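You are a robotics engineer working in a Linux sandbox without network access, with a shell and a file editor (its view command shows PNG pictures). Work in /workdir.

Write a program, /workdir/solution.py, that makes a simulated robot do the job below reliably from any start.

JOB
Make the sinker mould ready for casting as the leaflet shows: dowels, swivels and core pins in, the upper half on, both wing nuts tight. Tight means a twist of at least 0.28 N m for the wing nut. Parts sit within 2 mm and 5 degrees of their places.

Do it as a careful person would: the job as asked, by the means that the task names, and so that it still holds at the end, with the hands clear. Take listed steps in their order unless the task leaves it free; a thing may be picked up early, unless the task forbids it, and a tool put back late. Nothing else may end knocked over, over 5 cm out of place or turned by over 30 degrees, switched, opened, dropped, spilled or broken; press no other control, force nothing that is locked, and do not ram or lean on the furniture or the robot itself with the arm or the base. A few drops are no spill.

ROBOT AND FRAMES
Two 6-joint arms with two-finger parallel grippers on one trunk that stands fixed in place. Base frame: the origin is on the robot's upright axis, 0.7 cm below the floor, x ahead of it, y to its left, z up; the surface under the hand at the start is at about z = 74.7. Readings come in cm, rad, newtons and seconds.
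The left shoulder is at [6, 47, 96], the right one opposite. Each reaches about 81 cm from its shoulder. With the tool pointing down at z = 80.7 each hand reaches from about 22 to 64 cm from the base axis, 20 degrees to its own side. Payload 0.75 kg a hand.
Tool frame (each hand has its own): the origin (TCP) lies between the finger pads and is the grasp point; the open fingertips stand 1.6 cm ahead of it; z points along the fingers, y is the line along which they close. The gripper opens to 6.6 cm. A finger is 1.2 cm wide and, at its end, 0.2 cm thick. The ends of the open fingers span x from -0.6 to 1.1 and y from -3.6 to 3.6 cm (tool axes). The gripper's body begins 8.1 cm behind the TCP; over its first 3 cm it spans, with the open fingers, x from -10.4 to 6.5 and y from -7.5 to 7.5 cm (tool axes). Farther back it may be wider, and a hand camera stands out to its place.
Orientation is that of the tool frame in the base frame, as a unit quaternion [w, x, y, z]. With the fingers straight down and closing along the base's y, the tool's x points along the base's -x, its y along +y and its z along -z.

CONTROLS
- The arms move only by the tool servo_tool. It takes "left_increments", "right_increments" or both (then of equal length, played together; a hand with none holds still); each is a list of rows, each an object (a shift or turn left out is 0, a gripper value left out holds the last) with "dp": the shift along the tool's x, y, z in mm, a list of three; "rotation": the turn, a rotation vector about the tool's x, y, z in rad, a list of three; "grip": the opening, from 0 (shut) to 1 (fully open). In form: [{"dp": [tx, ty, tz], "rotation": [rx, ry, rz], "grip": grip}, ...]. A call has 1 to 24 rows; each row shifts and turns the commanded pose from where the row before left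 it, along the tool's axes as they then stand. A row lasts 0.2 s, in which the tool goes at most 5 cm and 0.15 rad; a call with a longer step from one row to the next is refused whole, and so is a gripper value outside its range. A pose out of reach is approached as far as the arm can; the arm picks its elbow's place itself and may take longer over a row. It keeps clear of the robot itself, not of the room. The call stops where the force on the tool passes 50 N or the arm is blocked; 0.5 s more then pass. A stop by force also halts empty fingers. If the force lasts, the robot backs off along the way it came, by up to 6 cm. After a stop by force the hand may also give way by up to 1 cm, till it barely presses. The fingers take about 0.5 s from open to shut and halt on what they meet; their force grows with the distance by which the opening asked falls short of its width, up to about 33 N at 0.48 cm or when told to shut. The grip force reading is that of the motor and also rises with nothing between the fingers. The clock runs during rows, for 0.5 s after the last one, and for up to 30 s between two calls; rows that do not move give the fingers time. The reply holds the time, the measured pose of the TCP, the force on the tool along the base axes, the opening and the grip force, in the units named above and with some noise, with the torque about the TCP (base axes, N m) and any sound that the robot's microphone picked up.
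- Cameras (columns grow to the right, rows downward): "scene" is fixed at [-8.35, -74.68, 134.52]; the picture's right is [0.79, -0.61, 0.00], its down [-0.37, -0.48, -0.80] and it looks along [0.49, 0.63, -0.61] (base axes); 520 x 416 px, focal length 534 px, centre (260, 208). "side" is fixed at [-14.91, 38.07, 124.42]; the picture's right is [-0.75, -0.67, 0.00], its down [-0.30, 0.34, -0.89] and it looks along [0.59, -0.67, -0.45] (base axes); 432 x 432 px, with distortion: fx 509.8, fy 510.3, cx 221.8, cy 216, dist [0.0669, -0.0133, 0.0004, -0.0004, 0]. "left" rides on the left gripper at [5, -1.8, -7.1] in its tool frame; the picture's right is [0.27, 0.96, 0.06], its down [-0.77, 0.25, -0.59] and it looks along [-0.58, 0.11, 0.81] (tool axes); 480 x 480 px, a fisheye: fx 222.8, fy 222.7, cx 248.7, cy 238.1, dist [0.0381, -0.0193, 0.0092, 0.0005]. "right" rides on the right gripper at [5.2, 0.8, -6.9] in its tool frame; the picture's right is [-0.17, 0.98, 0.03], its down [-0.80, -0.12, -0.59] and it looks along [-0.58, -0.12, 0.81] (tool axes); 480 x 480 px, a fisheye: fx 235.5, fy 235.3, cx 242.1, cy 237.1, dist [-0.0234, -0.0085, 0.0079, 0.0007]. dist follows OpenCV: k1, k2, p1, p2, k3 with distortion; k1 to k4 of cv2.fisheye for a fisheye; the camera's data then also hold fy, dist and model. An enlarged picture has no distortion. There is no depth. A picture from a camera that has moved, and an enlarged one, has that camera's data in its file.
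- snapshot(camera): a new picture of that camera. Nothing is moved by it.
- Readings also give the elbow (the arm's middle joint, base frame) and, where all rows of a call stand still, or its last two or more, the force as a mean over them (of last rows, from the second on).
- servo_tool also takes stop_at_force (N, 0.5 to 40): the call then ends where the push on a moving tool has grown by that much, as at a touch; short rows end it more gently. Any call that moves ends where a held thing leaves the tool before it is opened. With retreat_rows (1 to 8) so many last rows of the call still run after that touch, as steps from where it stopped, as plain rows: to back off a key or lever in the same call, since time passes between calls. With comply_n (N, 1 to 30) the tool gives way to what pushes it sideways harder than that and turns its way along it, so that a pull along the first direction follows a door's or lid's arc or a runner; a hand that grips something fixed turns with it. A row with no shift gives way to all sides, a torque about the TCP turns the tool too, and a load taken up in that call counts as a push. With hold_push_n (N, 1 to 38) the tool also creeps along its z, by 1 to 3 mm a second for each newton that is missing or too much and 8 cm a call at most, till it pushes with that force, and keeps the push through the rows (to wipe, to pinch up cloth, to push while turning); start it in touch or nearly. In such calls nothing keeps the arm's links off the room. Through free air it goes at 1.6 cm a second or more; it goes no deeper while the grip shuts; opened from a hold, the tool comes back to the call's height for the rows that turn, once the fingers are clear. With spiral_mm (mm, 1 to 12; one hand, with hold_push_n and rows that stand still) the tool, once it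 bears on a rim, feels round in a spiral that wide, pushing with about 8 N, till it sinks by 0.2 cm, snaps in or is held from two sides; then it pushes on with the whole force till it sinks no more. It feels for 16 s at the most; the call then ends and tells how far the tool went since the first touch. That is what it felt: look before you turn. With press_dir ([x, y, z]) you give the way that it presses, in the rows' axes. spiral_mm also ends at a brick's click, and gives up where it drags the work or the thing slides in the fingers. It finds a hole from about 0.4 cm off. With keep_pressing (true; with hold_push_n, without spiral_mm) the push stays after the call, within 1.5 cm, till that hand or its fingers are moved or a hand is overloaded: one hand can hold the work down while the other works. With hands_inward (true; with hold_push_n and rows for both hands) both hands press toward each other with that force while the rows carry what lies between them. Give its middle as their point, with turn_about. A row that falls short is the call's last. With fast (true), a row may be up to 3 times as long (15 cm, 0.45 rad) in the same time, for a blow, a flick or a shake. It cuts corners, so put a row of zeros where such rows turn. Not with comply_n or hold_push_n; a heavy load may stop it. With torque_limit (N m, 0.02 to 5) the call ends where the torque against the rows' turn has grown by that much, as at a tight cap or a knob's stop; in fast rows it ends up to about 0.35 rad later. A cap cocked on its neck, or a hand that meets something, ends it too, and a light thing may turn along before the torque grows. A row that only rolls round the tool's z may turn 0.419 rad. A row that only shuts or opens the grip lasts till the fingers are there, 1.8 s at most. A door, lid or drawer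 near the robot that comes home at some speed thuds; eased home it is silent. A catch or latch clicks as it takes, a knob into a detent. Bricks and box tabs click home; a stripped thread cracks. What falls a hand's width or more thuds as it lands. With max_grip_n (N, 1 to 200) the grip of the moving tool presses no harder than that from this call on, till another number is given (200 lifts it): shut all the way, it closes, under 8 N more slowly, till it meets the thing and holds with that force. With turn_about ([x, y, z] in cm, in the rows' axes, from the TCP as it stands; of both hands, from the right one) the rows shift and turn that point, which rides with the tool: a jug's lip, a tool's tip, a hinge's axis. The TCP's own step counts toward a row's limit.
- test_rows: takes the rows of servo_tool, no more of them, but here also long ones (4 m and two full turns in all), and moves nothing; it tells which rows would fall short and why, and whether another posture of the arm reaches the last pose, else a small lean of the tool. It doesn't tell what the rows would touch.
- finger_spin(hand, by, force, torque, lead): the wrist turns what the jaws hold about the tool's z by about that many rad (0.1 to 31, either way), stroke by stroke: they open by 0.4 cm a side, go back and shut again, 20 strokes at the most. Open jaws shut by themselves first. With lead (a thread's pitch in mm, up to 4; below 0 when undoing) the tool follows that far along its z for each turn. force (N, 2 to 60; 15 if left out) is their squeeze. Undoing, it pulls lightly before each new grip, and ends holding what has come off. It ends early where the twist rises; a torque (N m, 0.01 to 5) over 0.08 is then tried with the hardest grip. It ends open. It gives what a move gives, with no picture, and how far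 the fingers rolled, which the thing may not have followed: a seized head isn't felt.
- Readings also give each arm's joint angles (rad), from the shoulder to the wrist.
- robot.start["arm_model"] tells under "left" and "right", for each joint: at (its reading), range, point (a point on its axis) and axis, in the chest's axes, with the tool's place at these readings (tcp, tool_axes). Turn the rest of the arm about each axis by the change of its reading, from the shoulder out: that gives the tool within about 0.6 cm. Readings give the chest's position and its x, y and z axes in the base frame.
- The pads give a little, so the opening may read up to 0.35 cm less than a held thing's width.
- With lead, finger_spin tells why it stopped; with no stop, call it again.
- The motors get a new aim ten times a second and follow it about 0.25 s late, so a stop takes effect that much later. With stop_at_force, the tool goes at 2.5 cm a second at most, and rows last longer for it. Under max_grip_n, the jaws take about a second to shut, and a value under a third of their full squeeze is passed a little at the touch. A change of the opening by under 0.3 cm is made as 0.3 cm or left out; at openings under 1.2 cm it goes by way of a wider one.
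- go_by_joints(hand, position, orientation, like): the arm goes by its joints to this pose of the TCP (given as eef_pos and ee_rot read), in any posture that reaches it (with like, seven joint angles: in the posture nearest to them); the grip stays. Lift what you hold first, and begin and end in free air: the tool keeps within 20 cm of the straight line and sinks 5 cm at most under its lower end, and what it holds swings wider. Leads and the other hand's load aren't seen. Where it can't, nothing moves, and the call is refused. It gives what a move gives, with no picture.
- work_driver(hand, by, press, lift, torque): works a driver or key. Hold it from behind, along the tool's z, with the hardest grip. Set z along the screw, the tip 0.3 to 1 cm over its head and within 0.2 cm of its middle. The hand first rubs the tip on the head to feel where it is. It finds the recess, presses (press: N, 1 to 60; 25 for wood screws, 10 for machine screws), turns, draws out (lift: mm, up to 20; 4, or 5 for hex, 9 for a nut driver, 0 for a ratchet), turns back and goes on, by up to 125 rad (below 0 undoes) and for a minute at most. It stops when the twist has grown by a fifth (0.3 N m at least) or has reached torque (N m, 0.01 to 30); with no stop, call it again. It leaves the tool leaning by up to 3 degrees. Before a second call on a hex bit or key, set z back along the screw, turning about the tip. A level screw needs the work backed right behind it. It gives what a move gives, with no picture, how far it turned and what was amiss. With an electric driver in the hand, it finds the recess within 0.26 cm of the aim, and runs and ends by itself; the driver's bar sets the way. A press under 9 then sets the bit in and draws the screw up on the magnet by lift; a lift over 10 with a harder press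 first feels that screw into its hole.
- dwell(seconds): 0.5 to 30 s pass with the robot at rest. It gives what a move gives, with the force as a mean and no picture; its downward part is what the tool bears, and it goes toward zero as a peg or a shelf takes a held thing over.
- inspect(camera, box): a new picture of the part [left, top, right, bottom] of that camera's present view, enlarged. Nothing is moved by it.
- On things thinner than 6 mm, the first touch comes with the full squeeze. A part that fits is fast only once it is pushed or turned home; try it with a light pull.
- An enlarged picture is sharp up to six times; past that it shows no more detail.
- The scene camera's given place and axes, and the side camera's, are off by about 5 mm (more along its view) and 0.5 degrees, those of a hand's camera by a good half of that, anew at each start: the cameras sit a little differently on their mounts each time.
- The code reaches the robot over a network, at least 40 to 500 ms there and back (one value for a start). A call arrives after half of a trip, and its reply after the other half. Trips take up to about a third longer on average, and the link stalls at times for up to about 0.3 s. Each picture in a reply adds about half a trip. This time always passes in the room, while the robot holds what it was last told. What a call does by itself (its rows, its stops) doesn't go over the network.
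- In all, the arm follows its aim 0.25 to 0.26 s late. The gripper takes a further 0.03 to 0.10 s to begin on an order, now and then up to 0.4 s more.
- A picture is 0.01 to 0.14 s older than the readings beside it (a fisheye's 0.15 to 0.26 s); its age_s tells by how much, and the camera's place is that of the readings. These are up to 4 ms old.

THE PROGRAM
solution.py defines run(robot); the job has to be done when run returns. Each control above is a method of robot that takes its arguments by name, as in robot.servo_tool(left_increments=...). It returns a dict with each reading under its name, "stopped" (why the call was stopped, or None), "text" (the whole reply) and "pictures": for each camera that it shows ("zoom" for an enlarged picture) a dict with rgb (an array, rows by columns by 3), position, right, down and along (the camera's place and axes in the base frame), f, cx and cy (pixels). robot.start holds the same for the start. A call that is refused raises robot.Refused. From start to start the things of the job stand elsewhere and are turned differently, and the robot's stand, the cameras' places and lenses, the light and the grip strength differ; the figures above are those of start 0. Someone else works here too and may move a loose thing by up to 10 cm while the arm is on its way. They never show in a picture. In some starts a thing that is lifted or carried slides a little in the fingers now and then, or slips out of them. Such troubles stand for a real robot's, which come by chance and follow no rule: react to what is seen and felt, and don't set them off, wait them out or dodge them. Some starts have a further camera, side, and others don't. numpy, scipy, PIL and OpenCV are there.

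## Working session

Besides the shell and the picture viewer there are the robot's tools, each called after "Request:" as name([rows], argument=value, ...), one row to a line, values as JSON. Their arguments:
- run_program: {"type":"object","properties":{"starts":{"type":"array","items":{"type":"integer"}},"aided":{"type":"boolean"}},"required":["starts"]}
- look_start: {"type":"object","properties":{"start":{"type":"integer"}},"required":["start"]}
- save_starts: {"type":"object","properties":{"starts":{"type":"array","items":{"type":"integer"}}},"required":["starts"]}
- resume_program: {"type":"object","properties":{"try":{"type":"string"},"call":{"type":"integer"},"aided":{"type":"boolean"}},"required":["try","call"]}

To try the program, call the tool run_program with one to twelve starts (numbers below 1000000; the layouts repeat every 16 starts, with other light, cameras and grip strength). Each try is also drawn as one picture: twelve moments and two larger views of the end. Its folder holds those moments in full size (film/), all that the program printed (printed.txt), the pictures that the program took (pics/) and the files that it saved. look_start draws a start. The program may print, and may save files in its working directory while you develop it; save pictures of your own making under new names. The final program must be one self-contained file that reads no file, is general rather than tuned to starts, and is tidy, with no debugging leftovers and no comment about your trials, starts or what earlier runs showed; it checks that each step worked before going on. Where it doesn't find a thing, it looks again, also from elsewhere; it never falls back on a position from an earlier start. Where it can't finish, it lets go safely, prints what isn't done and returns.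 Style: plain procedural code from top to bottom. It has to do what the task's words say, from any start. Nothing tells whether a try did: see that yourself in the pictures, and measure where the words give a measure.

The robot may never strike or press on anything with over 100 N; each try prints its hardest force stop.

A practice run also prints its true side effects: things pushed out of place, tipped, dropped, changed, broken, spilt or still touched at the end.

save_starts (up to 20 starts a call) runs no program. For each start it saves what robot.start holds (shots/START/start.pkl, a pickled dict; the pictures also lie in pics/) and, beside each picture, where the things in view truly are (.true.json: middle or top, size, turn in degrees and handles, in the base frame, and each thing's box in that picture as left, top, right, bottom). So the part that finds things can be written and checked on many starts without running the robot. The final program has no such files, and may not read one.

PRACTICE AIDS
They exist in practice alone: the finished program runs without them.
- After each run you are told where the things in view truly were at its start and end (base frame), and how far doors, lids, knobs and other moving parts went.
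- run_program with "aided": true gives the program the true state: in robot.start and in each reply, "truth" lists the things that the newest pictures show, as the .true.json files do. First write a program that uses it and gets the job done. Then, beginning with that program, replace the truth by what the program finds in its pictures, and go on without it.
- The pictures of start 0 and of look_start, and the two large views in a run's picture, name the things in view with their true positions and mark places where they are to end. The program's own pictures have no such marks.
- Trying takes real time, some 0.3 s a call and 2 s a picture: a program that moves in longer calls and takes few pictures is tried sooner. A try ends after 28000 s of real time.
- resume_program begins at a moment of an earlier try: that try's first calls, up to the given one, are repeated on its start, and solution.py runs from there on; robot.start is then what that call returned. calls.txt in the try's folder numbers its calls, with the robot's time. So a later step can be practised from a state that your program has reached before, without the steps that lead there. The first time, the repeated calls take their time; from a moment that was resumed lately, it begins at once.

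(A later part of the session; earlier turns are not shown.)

```bash
cd /workdir && cat src/l_main.py src/i_plan.py src/g_kinds.py
```

```text
# ---------------------------------------------------------------- the job

# For each kind: how high over its seat it is brought, how it is put in, and how it is finished and checked.
STEPS = {'dowel': (3.6, put_dowel, drive_home), 'swivel': (2.6, lay_in, sits), 'core pin': (3, lay_in, sits),
         'upper half': (6, put_lid, closed), 'wing nut': (2, put_nut, tighten)}


def seat_under(kind, pose):
    """The empty seat at which a part with this pose is, if any."""
    return next((seat for seat in empty_seats(kind)
                 if norm(offset(seat, pose)[:2]) < .7 and pose[2, 3] < STUD_TOP * world.size), None)


def put_back(arm):
    """Put the held part down where it came from; or where it is, if it is nearly down or on the studs."""
    part, here = arm.held, held_pose(arm)[:3, 3]
    if here[2] < floor(here) + part.kind.rests[0][2, 3] + (STUD_TOP if part.kind is world.lid else 1.3):
        let_go(arm, 1)
    else:
        convey(arm, raised(part.pose, 3))
        set_down(arm, part.pose)


def recover():
    """After a mishap: take off any push, put back what is still held and get the hands clear."""
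    for arm in world.arms:
        if arm.held and gap_now(arm) > .05:
            with suppress(Trouble):
                ease(arm)
                put_back(arm)
        if arm.held:
            arm.held.pose = held_pose(arm)
            forget(arm.held)
        arm.held, arm.tare = None, 0.
        if tool_now(arm)[2, 3] < 8:
            with suppress(Trouble):
                ease(arm)
                set_jaws(arm, gap_now(arm) + 1)
                lift(arm, 4)


def bring(part, seat, aside=False):
    """Take a part to its seat, or one leg of the way there."""
    kind, leg = part.kind, plan(part, seat, aside)
    arm, goal = leg.arm, raised(leg.end @ inv(leg.hold), -kind.drop * leg.final)
    height, put, _ = STEPS[kind.name] if leg.final else (3, set_down, None)
    grasp(part, leg)
    if kind is world.lid:
        heave(arm, draw_in(arm, part, part.pose)[1], way_over(arm, raised(goal, height))[0, 2, 3] + 1)
    else:
        lift(arm, 3)
    check_hold(arm)
    convey(arm, raised(goal, height))
    check_hold(arm)
    put(arm, mould_here(arm) @ goal if leg.final and kind is not world.lid else goal)


def hemmed_in(kind):
    """A part for a later step that would be hard to take once this kind is in place."""
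    others = [part for part in world.parts if part.seat is None and part.kind is not kind and norm(part.pose[:2, 3]) < 25]
    now = [taking(part, part.pose)[0].min() for part in others]
    real = world.parts
    world.parts = [part for part in real if part.kind is not kind] + [SimpleNamespace(kind=kind, pose=seat) for seat in kind.seats]
    later = [taking(part, part.pose)[0].min() for part in others]
    world.parts = real
    return next((part for part, before, after in zip(others, now, later) if after > before + 2), None)


def advance(kind):
    """Do the next thing toward having all parts of this kind in place."""
    if missing(kind):
        survey(world.last_seen, True)
    if not loose(kind):
        raise Stuck(f'no loose {kind.name} is to be seen')
    for part in loose(kind):
        seat = seat_under(kind, part.pose)
        if seat is not None and STEPS[kind.name][2](arms_for(seat[:3, 3])[0], part, seat):
            part.seat, part.pose = seat, part.pose if kind is world.nut else seat
            return
    for inner in (world.swivel, world.pin) if kind is world.lid else ():
        for part in world.parts:
            part.seat = None if part.kind is inner else part.seat
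        fill(inner)
    hemmed = hemmed_in(kind)
    if hemmed:
        bring(hemmed, hemmed.kind.seats[0], aside=True)
    else:
        bring(*pair_up(kind))


def fill(kind):
    """Put all parts of one kind in place."""
    for _ in range(10 + 6 * len(kind.seats)):
        if not empty_seats(kind):
            return
        checkpoint(kind.name[:3])  #DEV
        try:
            advance(kind)
        except Trouble as trouble:
            print('TROUBLE', trouble)  #DEV
            recover()
    raise Stuck(f'not every {kind.name} is in place')


def prepare():
    find_mould()
    for arm in sorted(world.arms, key=lambda arm: norm(tool_now(arm)[:3, 3])):
        calibrate(arm)
    make_kinds()
    find_leaflet()
    world.last_seen = np.array([6., -6, 0])
    checkpoint('cal')  #DEV
    survey(world.last_seen, False)


def run(robot):
    begin(robot)
    try:
        prepare()
        for kind in world.kinds:
            fill(kind)
        print('The mould is ready for casting.')
    except (Trouble, Stuck) as trouble:
        print('Not done:', trouble)
    for arm in world.arms:
        arm.opening = JAW
        park(arm)
# ---------------------------------------------------------------- choosing arm, grip and way

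def obstacles(arm, but, bench=True):
    """Boxes round the bench, the lower half with its three round hollows, and all parts but one."""
    fixed = [([-11.6, -5.8, -9], [11.6, 3.2, PLATE]), ([-9.8, -2.8, -9], [9.8, 2.8, -.9]),
             ([-9.8, -2.8, -9], [9.8, -.9, 0]), ([-9.8, 1.15, -9], [9.8, 2.8, 0])]
    fixed += [([-99, -99, -9], [99, 99, BENCH])] * bench
    for end in (-1, 1):
        fixed += [([2.9 * end - 1.85, -2.8, -9], [2.9 * end + 1.85, 2.8, 0]),
                  ([8.32 * end - 1.48, -2.8, -9], [8.32 * end + 1.48, 2.8, 0]),
                  ([2.9 * end - .49, -5.4, -9], [2.9 * end + .49, -3.8, -.74]),
                  ([8.5 * end - .38, -.38, -9], [8.5 * end + .38, .38, STUD_TOP])]
    return (walls(arm) + [box(np.eye(4), *np.multiply(ends, world.size)) for ends in fixed]
            + [box(part.pose, solid.min(0), solid.max(0)) for part in world.parts if part is not but
               for solid in part.kind.solids])


def effort(arm, part, poses, openings):
    """How awkward each tool pose at this part is; infinite where it is out of reach or the hand does not fit."""
    costs, good = np.full(len(poses), np.inf), (poses[:, 2, 2] < -.4) & (abs(poses[:, 2, 1]) < .36)
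    if good.any():
        good[good] = np.minimum(leeway(solve(arm, poses[good])), leeway(solve(arm, raised(poses[good], 4)))) > 0
    if good.any():
        poses, boxes = poses[good], obstacles(arm, part)
        joints, body = solve(arm, raised(poses, 2)), distances(swept(poses, BODY), boxes).min(1)
        fingers = np.hstack([swept(poses @ frame(np.outer(np.minimum(openings[good], JAW), [0, side / 2, 0])),
                                   finger(0, side, (0, .5, 1, 1.5, 2.1, 2.8, 3.6, 4.5, 6), 3)) for side in (-1, 1)])
        near = [other for other in boxes if distances(poses[0, :3, 3], [other]) < 7]
        overlap = np.maximum(-.04 - distances(fingers, near).min(1), 0)
        costs[good] = (4 * np.maximum(1.05 - joints[:, 2], 0) ** 2 + 40 * np.maximum(joints[:, 1] - 1.03, 0) ** 2
                       + .3 * np.maximum(abs(joints[:, 5]) - 2.3, 0) + 12 * poses[:, 2, 1] ** 2
                       + sum(1.5 * (norm(poses - failed, axis=(1, 2)) < .8) for failed in world.failed)
                       + 2 * np.maximum(.6 - distances(fingers + .7 * UP, near).min(1), 0) ** 2 + np.maximum(1 - body, 0)
                       + 8 * (overlap > 0) + 20 * overlap + np.where((overlap < .25) & (body > .16), 0, np.inf))
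    return costs


def stations(arm, part, poses, holds, openings, twist=0.):
    """For each hold, the effort and the tool pose of the easiest way to have the part at one of these poses, with
    room to turn it on by `twist`."""
    tools, costs = None, 0
    for angle in sorted({twist, 0}, key=abs, reverse=True):
        tools = (np.array(poses)[:, None] @ spin(2, angle) @ part.kind.turns).reshape(-1, 1, 4, 4) @ holds
        costs = np.maximum(costs, effort(arm, part, tools.reshape(-1, 4, 4), np.tile(openings, len(tools))))
    costs = costs.reshape(tools.shape[:2])
    return costs.min(0), tools[costs.argmin(0), np.arange(len(holds))]


def seat_stations(arm, part, seat, holds, widths):
    if part.kind is world.nut:
        return stations(arm, part, seat @ headings(180, 15), holds, widths + .5, -FIRST_TURN)
    return stations(arm, part, [raised(seat, part.kind.drop)], holds, widths + .5)


def bulk(kind):
    """Points all through the box round a part."""
    points = np.vstack(kind.solids)
    return grid(*(np.linspace(low, high, 2 + int(high - low)) for low, high in zip(points.min(0), points.max(0))))


def draw_in(arm, part, pose):
    """The upper half is too heavy to lift far from the shoulder.  Gives the effort of first drawing it nearer over
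    the bench, and the best direction for that."""
    away = outward(arm, pose[:3, 3])
    excess = norm(away) - 54 / world.size
    if part.kind is not world.lid or excess < -4:
        return 0., -unit(away)
    options = []
    for angle in np.radians([0, -20, 20, -40, 40, -55, 55]):
        way, length = apply(spin(2, angle), -unit(away)), (excess + 4) / np.cos(angle)
        points = apply(pose, bulk(part.kind) + .3 * UP) + np.linspace(.2, 1, 5)[:, None, None] * length * way
        room = distances(points, obstacles(arm, part, bench=False)).min()
        options.append((.15 * length + min(length / 4, 1) * (np.clip(1.2 - room, 0, 1.2) + 3 * (room < 0)), way))
    return min(options, key=lambda option: option[0])


def free_poses(part):
    """Poses on bare spots of the bench, where a part can be put down to be taken anew."""
    kind, room, poses = part.kind, bare_bench(), []
    spots = grid(np.arange(-12, 13, 2), np.arange(-12, 13, 2), [0])
    rests = kind.rests[:1] + kind.fallen[:int(abs(part.pose[2, 2]) < .7)]
    taken = [box(np.eye(4), [-12.5, -7, -9], [12.5, 99, 9]), *obstacles(world.arms[0], part, bench=False)]
    for wanted in apply(world.base, [[30, 0, 0], [31, 11, 0], [31, -11, 0], [36, 22, 0], [36, -22, 0]]):
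        for rest in (headings(360, 30)[:, None] @ rests).reshape(-1, 4, 4):
            options = frame(spots + [*wanted[:2], BENCH * world.size]) @ rest
            points = swept(options, bulk(kind))
            cells = np.clip(points * 4 + 240.5, 0, 480).astype(int)
            clear = np.minimum(room[cells[..., 0], cells[..., 1]], distances(points, taken)).min(1)
            best = np.argmax(8 * np.minimum(clear, 2.8) - norm(spots, axis=1))
            if clear[best] > 1.4:
                poses.append(options[best])
    return poses


def reaching(part, pose, grips):
    """Efforts and tool poses, by arm and grip, for having a part that lies at this pose."""
    return map(np.array, zip(*(stations(arm, part, [pose], grips, part.kind.openings) for arm in world.arms)))


def taking(part, pose):
    """Efforts and tool poses, by arm and grip, for lifting a part from this pose."""
    costs, tools = reaching(part, pose, part.kind.grips)
    return costs + part.kind.costs + [[draw_in(arm, part, pose)[0]] for arm in world.arms], tools


def seating(part, seat):
    """Efforts and tool poses, by arm and grip, for having a part at its seat."""
    return map(np.array, zip(*(seat_stations(arm, part, seat, part.kind.holds, part.kind.widths) for arm in world.arms)))


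def plan(part, seat, aside=False):
    """The first leg of the easiest way to the seat, which may lead over bare spots where the part is taken anew."""
    kind = part.kind
    lifting, starts = taking(part, part.pose)
    ahead, ends = (column[None] for column in seating(part, seat))
    if lifting.min() < np.inf and (aside or (lifting + ahead).min() > lifting.min() + RELAY):
        spots = free_poses(part) or [part.pose]
        putting, tools = map(np.array, zip(*(reaching(part, pose, kind.holds) for pose in spots)))
        again = np.array([taking(part, pose)[0] for pose in spots])
        final, ends = ahead, np.r_[ends, tools]
        for _ in range(2):
            ahead = np.r_[final, putting + RELAY + (again + ahead.min(0)).min((1, 2))[:, None, None]]
        ahead[0] += np.inf if aside else 0
    totals = lifting + ahead
    if totals.min() == np.inf:
        forget(part)
        raise Trouble(f'no hand can bring the {kind.name} to its place')
    end, side, grip = np.unravel_index(totals.argmin(), totals.shape)
    print('PLAN', kind.name, world.arms[side].hand, totals.min().round(2), 'final' if end == 0 else 'relay', kind.widths[grip].round(2), solve(world.arms[side], starts[side, grip]).round(2), solve(world.arms[side], ends[end, side, grip]).round(2), ends[end, side, grip][:2, 3].round(1))  #DEV
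    return SimpleNamespace(arm=world.arms[side], hold=kind.holds[grip], width=kind.widths[grip], opening=kind.openings[grip],
                           start=starts[side, grip], end=ends[end, side, grip], final=end == 0)


def loose(kind):
    return [part for part in world.parts if part.kind is kind and part.seat is None]


def empty_seats(kind):
    return [seat for seat in kind.seats if not any(part.seat is seat for part in world.parts)]


def pair_up(kind):
    """The loose part and the empty seat to do next, such that the others are left easy too.  A part that lies on the
    mould comes first."""
    parts, seats = [part for part in loose(kind) if floor(part.pose[:3, 3]) > BENCH * world.size] or loose(kind), empty_seats(kind)
    at_seats = [next(seating(parts[0], seat)) for seat in seats]
    costs = np.minimum([[(lifting + cost).min() for cost in at_seats]
                        for lifting in (taking(part, part.pose)[0] for part in parts)], 4)
    costs += np.minimum(np.min(at_seats, axis=(1, 2)), 9) / 100
    row, column = min(zip(*linear_sum_assignment(costs)), key=lambda pair: costs[pair])
    return parts[row], seats[column]


# ---------------------------------------------------------------- the parts, their seats and the ways to hold them

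TILTS = np.radians(np.arange(-48, 49, 6))


def grips(width, opening, low, high, cost=0., places=((0, 0),), yaws=(0,), lying=np.eye(4), swings=(0,)):
    """Ways to pinch a part from above at these places, with the tool turned by these yaws and tilted about its
    closing line.  The fingertips reach down to `low`, and the part of the pads under `high` is centred on the place.
    The tool may come askew by `swings`, as the shutting pads turn the part.  Each way has the tool's pose on the part
    before and after shutting, the width, the opening and a cost."""
    pad, found = finger(0, 0, np.linspace(0, 2, 21), 6), []
    for tilt in TILTS:
        points = apply(spin(1, np.pi + tilt), pad)
        lift = low * world.size - points[:, 2].min()
        tool = frame([-points[points[:, 2] + lift < high * world.size, 0].mean(), 0, lift]) @ spin(1, np.pi + tilt)
        for x, y in places:
            for yaw, swing in np.radians(grid(yaws, swings)):
                before, after = lying @ frame([x * world.size, y * world.size, 0]) @ spin(2, [yaw + swing, yaw]) @ tool
                found.append((before, after, width * world.size, min(opening * world.size, JAW), cost + tilt ** 2))
    return found


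def headings(span, step):
    return spin(2, np.radians(np.arange(0, span, step)))


def make_kind(name, outline, solids, ways, turns, rests, leans, seats, fallen=(), drop=0., sure=.56, cell=.08,
              colour=None, detail=None):
    """`turns` map the part onto itself, `rests` and `fallen` are the ways it lies on a level top, and `leans` the
    angles about its x and y by which it may lie askew.  The hand has to fit with the part `drop` above its seat.  A
    part is taken to be there if the share `sure` of its outline shows."""
    def sized(pose):
        return frame(pose[:3, 3] * world.size, rotvec(pose))
    before, after, widths, openings, costs = map(np.array, zip(*ways))
    return SimpleNamespace(name=name, outline=outline, solids=[solid * world.size for solid in solids], grips=before,
                           holds=after, widths=widths, openings=openings, costs=costs, turns=turns, drop=drop * world.size,
                           sure=sure, cell=cell, colour=colour, detail=detail or outline, leans=frame(turn=grid(*leans, [0])),
                           rests=[sized(rest) for rest in rests], fallen=[sized(rest) for rest in fallen],
                           seats=[sized(frame(seat)) for seat in seats])


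def make_kinds():
    same, half, steps, askew = np.eye(4), spin(2, np.pi), headings(360, 15), [0, -.3, .3]
    world.dowel = make_kind(
        'dowel', dowel_outline, DOWEL,
        grips(.78, 1.8, .3, 1.3) + grips(.78, 1.8, -.28, .1, 1, [(.8, 0)], lying=spin(1, -np.pi / 2)),
        np.r_[steps, spin(0, np.pi) @ steps], [frame(UP * 1.5)], ([0], askew + [-.6, .6]), [[-7.3, 1.9, 0], [7.3, 1.9, 0]],
        raised(headings(180, 10) @ spin(1, np.pi / 2), .39), drop=.5, sure=.66, colour=[-1, 0, 0],
        detail=dowel_close_outline)
    world.swivel = make_kind(
        'swivel', swivel_outline, BARREL + [grid([-.63, .63], [-2.2, 2.2], [-.1, .1])],
        grips(.87, 1.9, -.33, .1, yaws=[90]) + grips(4.39, 5.1, -.33, .1, .5) + grips(.87, 1.7, .03, .2, 3, yaws=[90])
        + grips(1.27, 2, -.33, .1, 2, [(0, 1.56)], [55, 72, 90, 108, 125]),
        np.array([same, half, spin(0, np.pi), spin(1, np.pi)]), raised(headings(180, 7.5), .435),
        (askew, askew + [-.75, .75]), [[x, -1.91, 0] for x in (0, -5.8, 5.8)], drop=.38)
    world.pin = make_kind(
        'core pin', pin_outline, PIN,
        grips(1.4, 2.4, -.5, .1, yaws=[-90, 90]) + grips(1.4, 2, -.22, .1, .6, [(0, 0), (0, -1), (0, 1)], [-90, 90])
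        + grips(.3, .8, -.35, .1, 3, [(0, 2.8)], [-90, 90]),
        spin(1, np.radians([0, -7, 7, -14, 14, -20, 20])), raised(headings(360, 5), .7),
        (askew + [-.15, .15], [0]), [[x, -4.39, 0] for x in (-2.9, 2.9)], colour=[1, -1, 0], detail=pin_ends_outline)
    world.lid = make_kind(
        'upper half', lid_outline, [grid([-9.8, 9.8], [-2.8, 2.8], [0, LID])],
        [way for x in (0, -1, 1, -2, 2) for way in grips(5.6, 8, .45, LID, .8 * abs(x), [(x, 0)], [0, 180])],
        same[None], headings(360, 4), (askew, [0, -.1, .1]), [[0, 0, 0]], sure=.8, cell=.2)
    world.nut = make_kind(
        'wing nut', nut_outline, NUT,
        grips(1.65, 2.6, .15, .6) + grips(1.47, 2.2, .62, .9, .8) + grips(3.76, 4.7, 1, 1.9, .6, yaws=[90])
        + grips(1.65, 3.3, .15, .6, 2, yaws=[-40, -22, 22, 40]) + grips(.34, 1.3, 1.1, 1.8, 2.5, [(1.4, 0)], [0, 180])
        + grips(.34, 1.8, 1.2, 1.8, 3, [(1.4, 0)], [0, 180], swings=[-40, -22, 22, 40])
        + grips(3.76, 4.7, -.5, .1, 2, [(0, -1.45)], [-90, 90], spin(0, -np.pi / 2)),
        np.array([same, half]), headings(180, 7.5), (askew, askew), [[x, 0, STUD_TOP] for x in (-8.5, 8.5)],
        raised(headings(360, 10) @ spin(0, 1.65), .82))
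    world.kinds = [world.dowel, world.swivel, world.pin, world.lid, world.nut]
```

```bash
cd /workdir && cat src/h_survey.py src/e_room.py src/d_shapes.py
```

```text
# ---------------------------------------------------------------- finding the parts

def floor(point):
    """The height of what a part lies on at this point."""
    x, y = abs(point[0]) / world.size, point[1] / world.size
    if x < 9.8 and abs(y) < 2.8:
        return LID * world.size * any(part.kind is world.lid and part.seat is not None for part in world.parts)
    return world.size * (PLATE if x < 11.6 and -5.8 < y < 3.2 else BENCH)


def ring(centre, radius):
    return arc(centre, radius, radius, 16)[:, :3]


def missing(kind):
    return len(kind.seats) - sum(part.kind is kind for part in world.parts)


def forget(part):
    world.parts, world.last_seen = [other for other in world.parts if other is not part], part.pose[:3, 3]


def hide_known(view, but=None):
    for pose in world.leaflet:
        cover(view, apply(pose, LEAFLET))
    for part in world.parts:
        for solid in part.kind.solids if part is not but else []:
            cover(view, apply(part.pose, solid))


def turned_in_place(pose, degrees):
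    return np.array([nudged(pose, np.r_[0, 0, 0, UP * angle]) for angle in np.radians(degrees)])


def has_colour(view, kind, pose):
    """Whether a part of a telling colour stands out by it from its surroundings."""
    if kind.colour is None:
        return True
    _, spots, normals, _ = trace(view, lambda eye: silhouette(eye, [kind.solids[0] / world.size], .2), pose)
    step = .22 * view.focal / norm(offset(view.pose, pose)[:3]) * normals
    inner, outer = np.log(sample(view.tones[0], np.array([spots + step, spots - step])))
    shown = in_view(view, spots)
    return ((inner - outer)[shown] @ kind.colour > .1).sum() > .65 * shown.sum()


def spot_part(view, kind, outline, pose, radius, swing=4):
    upright = kind is world.dowel and abs(pose[2, 2]) > .95
    pose, share = spot(view, outline, turned_in_place(pose, [0] if upright else np.arange(-swing, swing + 1, 4)), radius,
                       kind.cell, [1, 1, .01, .01, .01, .01 if upright else .2])
    return pose, share * (1 if has_colour(view, kind, pose) else .55)


def still_there(arm, part, outline, radius, swing, needed):
    """Look at a part where it should lie, give or take this radius and these degrees, and note its exact pose."""
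    view = look(arm, corners(part.kind, part.pose, radius))
    pose, share = spot_part(view, part.kind, outline, part.pose, radius, swing)
    print(' seen', part.kind.name, pose[:3, 3], offset(part.pose, pose), round(share, 2))  #DEV
    if share > needed:
        part.pose = pose
    return share > needed


def mould_here(arm):
    """Where the mould shows from the arm's present posture."""
    view = look(arm, MOULD_CORNERS[4:] * world.size)
    for solid in arm.held.kind.solids if arm.held else []:
        cover(view, apply(held_pose(arm), solid))
    pose, share = fit([view], closed_outline if floor(UP) else mould_outline, np.eye(4), [.15, .15, .1, .005, .005, .005],
                      (8, 5, 3, 2, 2))
    print(' mould', offset(np.eye(4), pose), round(share, 2))  #DEV
    return pose if share > .6 else np.eye(4)


def side_view(arm, points, slanted):
    """A picture of these points, taken along the mould; if they are near it, the picture is placed by the mould."""
    any(go_look(arm, points.mean(0), distance, slanted, True) for distance in (19, 25, 32))
    mould, view = mould_here(arm) if norm(points.mean(0)) < 12 else np.eye(4), look(arm, points)
    view.pose = inv(mould) @ view.pose
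    world.robot.note(view=view.n, pose=view.pose, size=world.size, hand=arm.hand, by='side')  #DEV
    return view


def pinpoint(arm, part):
    """Note the pose of a part that may lie anyhow, by a look from above and one from the side.  Tells whether it shows."""
    kind, region, spread = part.kind, corners(part.kind, part.pose, 1.5), np.array([.2, .2, .3, .15, .15, .15])
    above = side_view(arm, region, .1)
    found = [spot(above, kind.detail, turned_in_place(part.pose @ lean, np.arange(-20, 21, 4)), 1.2, kind.cell,
                  spread * [1, 1, .1, .3, .3, 1], 2) for lean in kind.leans]
    found = [pose for pose, share in found if share > .45 and has_colour(above, kind, pose)]
    side, best = found and side_view(arm, region, .7), (part.pose, 0.)
    for pose in found:
        raisings = [frame(cast(above, pose[:3, 3], height), rotvec(pose)) for height in pose[2, 3] + np.arange(-1, 2, .125)]
        guess = max(raisings, key=lambda guess: fit([side], kind.detail, guess, spread / 4, (6, 3))[1])
        pose, share = fit([above, side], kind.detail, guess, spread, (8, 5, 3, 2.5, 2.5))
        best = (pose, share) if share > best[1] + .03 else best
    print(' pinpoint', kind.name, best[0][:3, 3], offset(part.pose, best[0]), round(best[1], 2), len(found), tru(part, best[0], above))  #DEV
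    if best[1] > .5:
        part.pose = best[0]
    return best[1] > .5


def likely_poses(view, kind, centre, thorough):
    """Where a picture seems to show a part of this kind, the likeliest first."""
    ticks, rests, matches = [0] if kind is world.lid else [-6, -2, 2, 6], kind.rests + kind.fallen * thorough, []
    for place in centre + grid(ticks, ticks, [0]):
        place[2] = floor(place) if thorough else min(floor(place), PLATE * world.size)
        if kind is world.lid or (abs(edge_field(*top_view(view, place, 20, .2))) > .45).sum() > 8:
            for score, pose in search(view, kind.outline, frame(place) @ rests, 9.6 / len(ticks), kind.cell)[:3]:
                level = floor(pose[:3, 3]) if thorough else min(floor(pose[:3, 3]), PLATE * world.size)
                pose[:3, 3] = cast(view, pose[:3, 3], pose[2, 3] + level - place[2])
                matches.append((score * (1 if has_colour(view, kind, pose) else .55), pose))
    return [pose for score, pose in sorted(matches, key=lambda match: -match[0])[:12] if score > .27]


def close_in(point, distance, slanted):
    """Bring the nearest hand camera that can see this point over it.  Gives its arm."""
    return next((arm for arm in arms_for(point) if go_look(arm, point, distance, slanted)), None)


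def scan(view, centre, thorough):
    """Find the missing parts within 8 cm of this point; on top of the mould too, if asked.  What seems to be one is
    looked at again from nearer by."""
    if not thorough:
        cover(view, MOULD_CORNERS[4:] * world.size)
    for kind in (world.lid, world.pin, world.nut, world.swivel, world.dowel):
        hide_known(view)
        checked, large = [], kind is world.lid
        for guess in likely_poses(view, kind, centre, thorough) if missing(kind) else []:
            pose, share = spot_part(view, kind, kind.outline, guess, .5)
            if missing(kind) and share > (.48 if thorough else .55) and all(norm(offset(pose, other)) > .6 for other in checked):
                checked.append(pose)
                part = SimpleNamespace(kind=kind, pose=pose, seat=None)
                print('candidate', kind.name, round(share, 2))  #DEV
                arm = close_in(pose[:3, 3], 28 if large else 20, .35)
                if arm and (still_there(arm, part, kind.outline, .8, 4, max(kind.sure, .72 * thorough))
                            or thorough and pinpoint(arm, part)):
                    world.parts.append(part)
                    hide_known(view)


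def survey(near, thorough):
    """Look over the bench, from this point outward, until no part is missing; a second time from the side."""
    centres = grid(np.arange(-80, 81, 16), np.arange(-48, 49, 16), [0]) + [*near[:2], BENCH * world.size]
    centres = [centre for centre in centres if abs(centre[0]) < 48 and -36 < centre[1] < 18]
    for slanted in (0, .5):
        for centre in sorted(centres, key=lambda centre: norm(centre - near)):
            if not any(missing(kind) for kind in world.kinds):
                return
            arm = close_in(centre, 28, slanted)
            if arm:
                scan(look(arm, ring(centre, 14)), centre, thorough)


def bare_bench():
    """A map, in cells of 0.25 cm, of how far each place in front of the mould is from anything but bare bench."""
    bare = np.zeros((481, 481), bool)
    places = grid(np.arange(-240, 241), np.arange(-240, 241)).reshape(481, 481, 2) * .25
    for centre in grid([-14, 4, 22], [-15], [BENCH * world.size]):
        image, valid = top_view(look(close_in(centre, 30, 0), ring(centre, 16)), centre * UP, 240, .25)
        hue = image / image.mean(2, keepdims=True)
        bench = np.median(hue[valid & (abs(places - [4, -15]) < [18, 8]).all(2)], axis=0)
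        bare |= (valid & (norm(places - centre[:2], axis=2) < 17) & (abs(edge_field(image, valid)) < .7)
                 & (abs(hue - bench).max(2) < .07))
    return cv2.distanceTransform(bare.astype(np.uint8), cv2.DIST_L2, 3) * .25


# ---------------------------------------------------------------- keeping clear of things

def box(pose, low, high):
    return inv(pose @ frame(np.add(low, high) / 2)), np.subtract(high, low) / 2


def distances(points, boxes):
    """How far each point is outside the nearest box."""
    nearest = np.full(points.shape[:-1], 99.)
    for inward, half in boxes:
        beyond = abs(apply(inward, points)) - half
        nearest = np.minimum(nearest, norm(np.maximum(beyond, 0), axis=-1) + np.minimum(beyond.max(-1), 0))
    return nearest


def swept(poses, points):
    return np.einsum('nij,pj->npi', poses[:, :3, :3], points) + poses[:, None, :3, 3]


def finger(opening, side, depths, across=2):
    """Points on a finger, in tool axes, at these distances from its tip; it tapers toward the tip."""
    depth, wide, thick = grid(depths, np.linspace(0, 1, 2 * across - 1), np.linspace(0, 1, across)).T
    return np.c_[-.17 - .46 * depth + wide * (1.04 + .66 * depth),
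                 side * (opening / 2 + thick * np.minimum(.15 + .47 * depth, 3)), TIP - depth]


BODY = np.r_[grid([-10.4, -4.5, 2.5], np.linspace(-7.5, 7.5, 9), [-7.7]), grid([4.5, 6.5], np.linspace(-3, 3, 5), [-7.8]),
             grid([-10.4, 6.5], [-7.5, 7.5], [-11.1]), grid([-4, 4], [-4, 4], [-16, -23])]


def hand(opening, depths=(0, 3, 6), across=2):
    return np.r_[BODY, finger(opening, 1, depths, across), finger(opening, -1, depths, across)]


def walls(arm):
    """The robot's own stand, with the distance that it keeps from it, and the leaflet."""
    return ([box(arm.base, [-50, -80, 0], [17.6, 80, 90])]
            + [box(pose @ spin(0, 1.1), [-21, 0, -15], [21, 29.7, 0]) for pose in world.leaflet])


def corners(kind, pose, margin=0.):
    points = np.vstack(kind.solids)
    return apply(pose, points + margin * unit(points - points.mean(0)))


def headroom(arm, joints):
    """How far the open hand stays from all that is on the bench, for each set of joint angles."""
    points = swept(tool_at(arm, joints), hand(JAW))
    return np.minimum(points[..., 2] - STUD_TOP - .5, distances(points, walls(arm))).min(1)


def travel(arm, goal, rest=0):
    """Take the empty hand to these joint angles, on an arc that is just high enough."""
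    parts = np.linspace(0, 1, 17)[:, None]
    straight = joints_now(arm) + parts * (goal - joints_now(arm))
    ends = np.minimum(headroom(arm, straight[[0, -1]]), 3) - .3
    needed = np.minimum(ends[0] + 12 * parts, ends[1] + 12 * (1 - parts)).clip(max=3).ravel()
    bows = grid([0], [0, -.1, -.2, -.35, -.55, -.8], [0, -.25, .25, -.5, .5], [0], [0, -.4, .4], [0])
    best = -np.inf, straight
    for bow in sorted(bows, key=norm):
        way = straight + np.sin(np.pi * parts) * bow
        room = (headroom(arm, way) - needed).min()
        if leeway(way).min() >= min(0, leeway(straight).min()) and room > best[0]:
            best = room, way
        if best[0] >= 0:
            break
    arm.aim, arm.lead = arm.aim - arm.lead, np.zeros(6)
    follow(arm, best[1][1:], rest=rest)


# ---------------------------------------------------------------- shapes
# An outline gives the edges that show from the point `eye`, one row each: point, direction and a sign, which is 1
# where the left side is the lighter one, -1 where it is the darker one and 0 where that is open.

def line(start, end, count, sign=0):
    start, end = np.array(start, float), np.array(end, float)
    parts = (np.arange(count)[:, None] + .5) / count
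    return np.c_[start + (end - start) * parts, np.tile(unit(end - start), (count, 1)), np.full(count, sign)]


def arc(centre, wide, deep, count, sign=0, start=0., end=2 * np.pi):
    angle = start + (end - start) * (np.arange(count) + .5) / count
    cos, sin, none = np.cos(angle), np.sin(angle), np.zeros(count)
    return np.c_[np.c_[wide * cos, deep * sin, none] + centre, -wide * sin, deep * cos, none, none + sign]


def flanks(eye, start, end, radius, count, sign=0):
    """The two sides of a round rod; the sign is that of its inside."""
    start, end = np.array(start, float), np.array(end, float)
    axis = unit(end - start)
    toward = eye - start - axis * ((eye - start) @ axis)
    near = min(1., radius / (norm(toward) + 1e-9))
    front, side = unit(toward) * radius * near, np.cross(axis, unit(toward)) * radius * np.sqrt(1 - near ** 2)
    return np.r_[line(start + front + side, end + front + side, count, sign),
                 line(end + front - side, start + front - side, count, sign)]


def behind(eye, edge, low, high):
    """Which edge points a box hides."""
    way = eye - edge[:, :3] + 1e-9
    first, second = (np.array(low) + .02 - edge[:, :3]) / way, (np.array(high) - .02 - edge[:, :3]) / way
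    return np.maximum(np.minimum(first, second).max(1), 0) < np.minimum(np.maximum(first, second).min(1), 1)


def mould_outline(eye):
    edge = [line([9.7, 2.81, 0], [-9.7, 2.81, 0], 40), line([-11.4, -5.8, PLATE], [11.4, -5.8, PLATE], 24)]
    for x in (-5.8, 0, 5.8):
        edge += [arc([x, .1, 0], 1.195, 1.195, 26, -1, -1.07, 4.21), line([x + .487, -2.7, 0], [x + .487, -1.1, 0], 6, -1),
                 line([x - .487, -1.1, 0], [x - .487, -2.7, 0], 6, -1)]
    for end in (-1, 1):
        edge += [line([9.8 * end, -2.7, 0], [9.8 * end, 2.7, 0], 14), arc([7.3 * end, 1.9, 0], .405, .405, 16, -1),
                 line([11.59 * end, -5.6, PLATE], [11.59 * end, 3.1, PLATE], 10),
                 flanks(eye, [8.5 * end, 0, .3], [8.5 * end, 0, 3], .4, 6), arc([8.5 * end, 0, STUD_TOP], .3, .3, 8)]
        edge += [line([a * end, -2.81, 0], [b * end, -2.81, 0], 6) for a, b in ((.6, 2.55), (3.25, 5.2), (6.4, 9.7))]
        edge += [arc([10.7 * end, y, -2.15], .335, .335, 10, 1) for y in (-4.8, 2.2)]
        for side in (-1, 1):
            x = 2.9 * end
            edge += [arc([x, .2, 0], 1, 1.59, 14, -1, 1.57 * side + .3, 1.57 * side + 2.84),
                     line([x + .232 * side, -2.1 - .6 * side, 0], [x + .232 * side, -2.1 + .6 * side, 0], 5, -1),
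                     line([x + .232 * side, 2.2 - .3 * side, 0], [x + .232 * side, 2.2 + .3 * side, 0], 3, -1),
                     line([x + .485 * side, -5.3, -.74], [x + .485 * side, -3.9, -.74], 4),
                     line([x - .4, -4.61 + .79 * side, -.74], [x + .4, -4.61 + .79 * side, -.74], 2)]
    edge = np.vstack(edge)
    return edge[~behind(eye, edge, [-9.95, -2.95, PLATE], [9.95, 2.95, 0])]


LEAFLET = apply(spin(0, 1.1), grid([-21, 21], [0, 29.7], [0]))


def leaflet_outline(eye):
    foot, top, other_foot, other_top = LEAFLET / world.size
    return np.r_[line(foot, other_foot, 80), line(foot, .7 * foot + .3 * top, 16),
                 line(other_foot, .7 * other_foot + .3 * other_top, 16)]


def turned(axis, *profile):
    """Corner points of a round body, from pairs of a place along the axis and the radius there."""
    rings = [arc([0, 0, place], radius, radius, 40)[:, :3] for place, radius in profile]
    return np.roll(np.vstack(rings), axis - 2, axis=1)


def silhouette(eye, solids, spacing, sign=0):
    """The outer edge of several convex bodies."""
    across = unit(np.cross(eye, [.01, .02, 1]))
    plane = np.array([across, np.cross(unit(eye), across)]).T
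    loops, edges = [], []
    for solid in solids:
        flat = solid @ plane / (1 - solid @ eye / (eye @ eye))[:, None]
        order = cv2.convexHull(flat.astype(np.float32), returnPoints=False).ravel()
        loops.append(np.c_[solid, flat][np.r_[order, order[0]]])
    for loop in loops:
        sides = np.diff(loop, axis=0)
        lengths = np.r_[0, np.cumsum(norm(sides[:, 3:], axis=1))]
        marks = np.interp(np.arange(spacing / 2, lengths[-1], spacing), lengths, np.arange(len(loop)) * .9999)
        points = loop[marks.astype(int)] + sides[marks.astype(int)] * (marks % 1)[:, None]
        shown = np.ones(len(marks), bool)
        for other in loops:
            if other is not loop:
                normals = unit(np.diff(other[:, [4, 3]], axis=0) * [1, -1])
                shown &= (points[:, 3:] @ normals.T - (other[1:, 3:] * normals).sum(1)).max(1) > .03
        edges.append(np.c_[points[:, :3], unit(sides[marks.astype(int), :3]), np.full(len(marks), sign)][shown])
    return np.vstack(edges)


DOWEL = [turned(2, (-1.5, .28), (-1.38, .395), (1.38, .395), (1.5, .28))]
BARREL = [turned(1, (-.8, .25), (-.52, .41), (0, .435), (.52, .41), (.8, .25))]
PIN = [turned(1, (-1.5, .55), (-1.33, .7), (1.33, .7), (1.5, .55)), turned(1, (1.5, .15), (6.8, .15))]
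WING = np.array([[x, y, z] for x, z in ((.7, .35), (1.39, .72), (1.88, 1.42), (1.81, 1.9), (1.41, 2), (1, 1.6), (.62, .95))
                 for y in (-.17, .17)])
NUT = [turned(2, (0, .85), (1, .675)), WING, WING * [-1, 1, 1]]


def dowel_outline(eye):
    return silhouette(eye, DOWEL, .1)


def dowel_close_outline(eye):
    """With the chamfer on the near end, which shows from close by."""
    end = [arc([0, 0, z * np.sign(eye[2])], radius, radius, int(24 * abs(unit(eye)[2]))) for z, radius in ((1.5, .28), (1.38, .395))]
    return np.vstack([dowel_outline(eye)] + end)


def dowel_top_outline(eye):
    edge = dowel_close_outline(eye)
    return edge[edge[:, 2] > .5]


def swivel_outline(eye):
    rings = np.vstack([arc([0, 1.56 * end, 0], .528, .528, 22, 0, .5 - 1.57 * end, 5.78 - 1.57 * end) for end in (-1, 1)])
    wire = np.pad(.107 * unit(np.cross(rings[:, 3:6], eye - rings[:, :3])), ((0, 0), (0, 4)))
    return np.r_[rings + wire, rings - wire, silhouette(eye, BARREL, .15)]


def pin_outline(eye):
    return silhouette(eye, PIN, .17)


def pin_ends_outline(eye):
    """Handle and tip alone: near the mould the shiny rod is easily confused with the grooves."""
    rod = silhouette(eye, [turned(1, (6.5, .15), (6.8, .15))], .04)
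    return np.r_[silhouette(eye, PIN[:1], .14), rod[rod[:, 1] > 6.79]]


def nut_outline(eye):
    top = [arc([0, 0, 1], radius, radius, 24) for radius in (.4, .675) if unit(eye)[2] > .2]
    return np.vstack([silhouette(eye, NUT, .15)] + top)


def lid_outline(eye):
    edge = [arc([x, .2, LID], .75, .75, 14) for x in (-5.8, -2.9, 0, 2.9, 5.8)]
    for end in (-1, 1):
        edge += [arc([8.5 * end, 0, LID], .44, .44, 16, -1), arc([7.3 * end, 1.9, LID], .41, .41, 16, -1)]
        for x, y, middle, long, short in ((9.8, 2.8, 0, 40, 14), (6.5, .58, -1.95, 20, 4)):
            edge += [line([-x, middle + y * end, LID], [x, middle + y * end, LID], long),
                     line([x * end, middle - y, LID], [x * end, middle + y, LID], short)]
    return np.vstack(edge)


def closed_outline(eye):
    studs = [edge for x in (-8.5, 8.5) for edge in (flanks(eye, [x, 0, LID], [x, 0, 3], .4, 6), arc([x, 0, STUD_TOP], .3, .3, 16))]
    return np.vstack([lid_outline(eye)] + studs)
```

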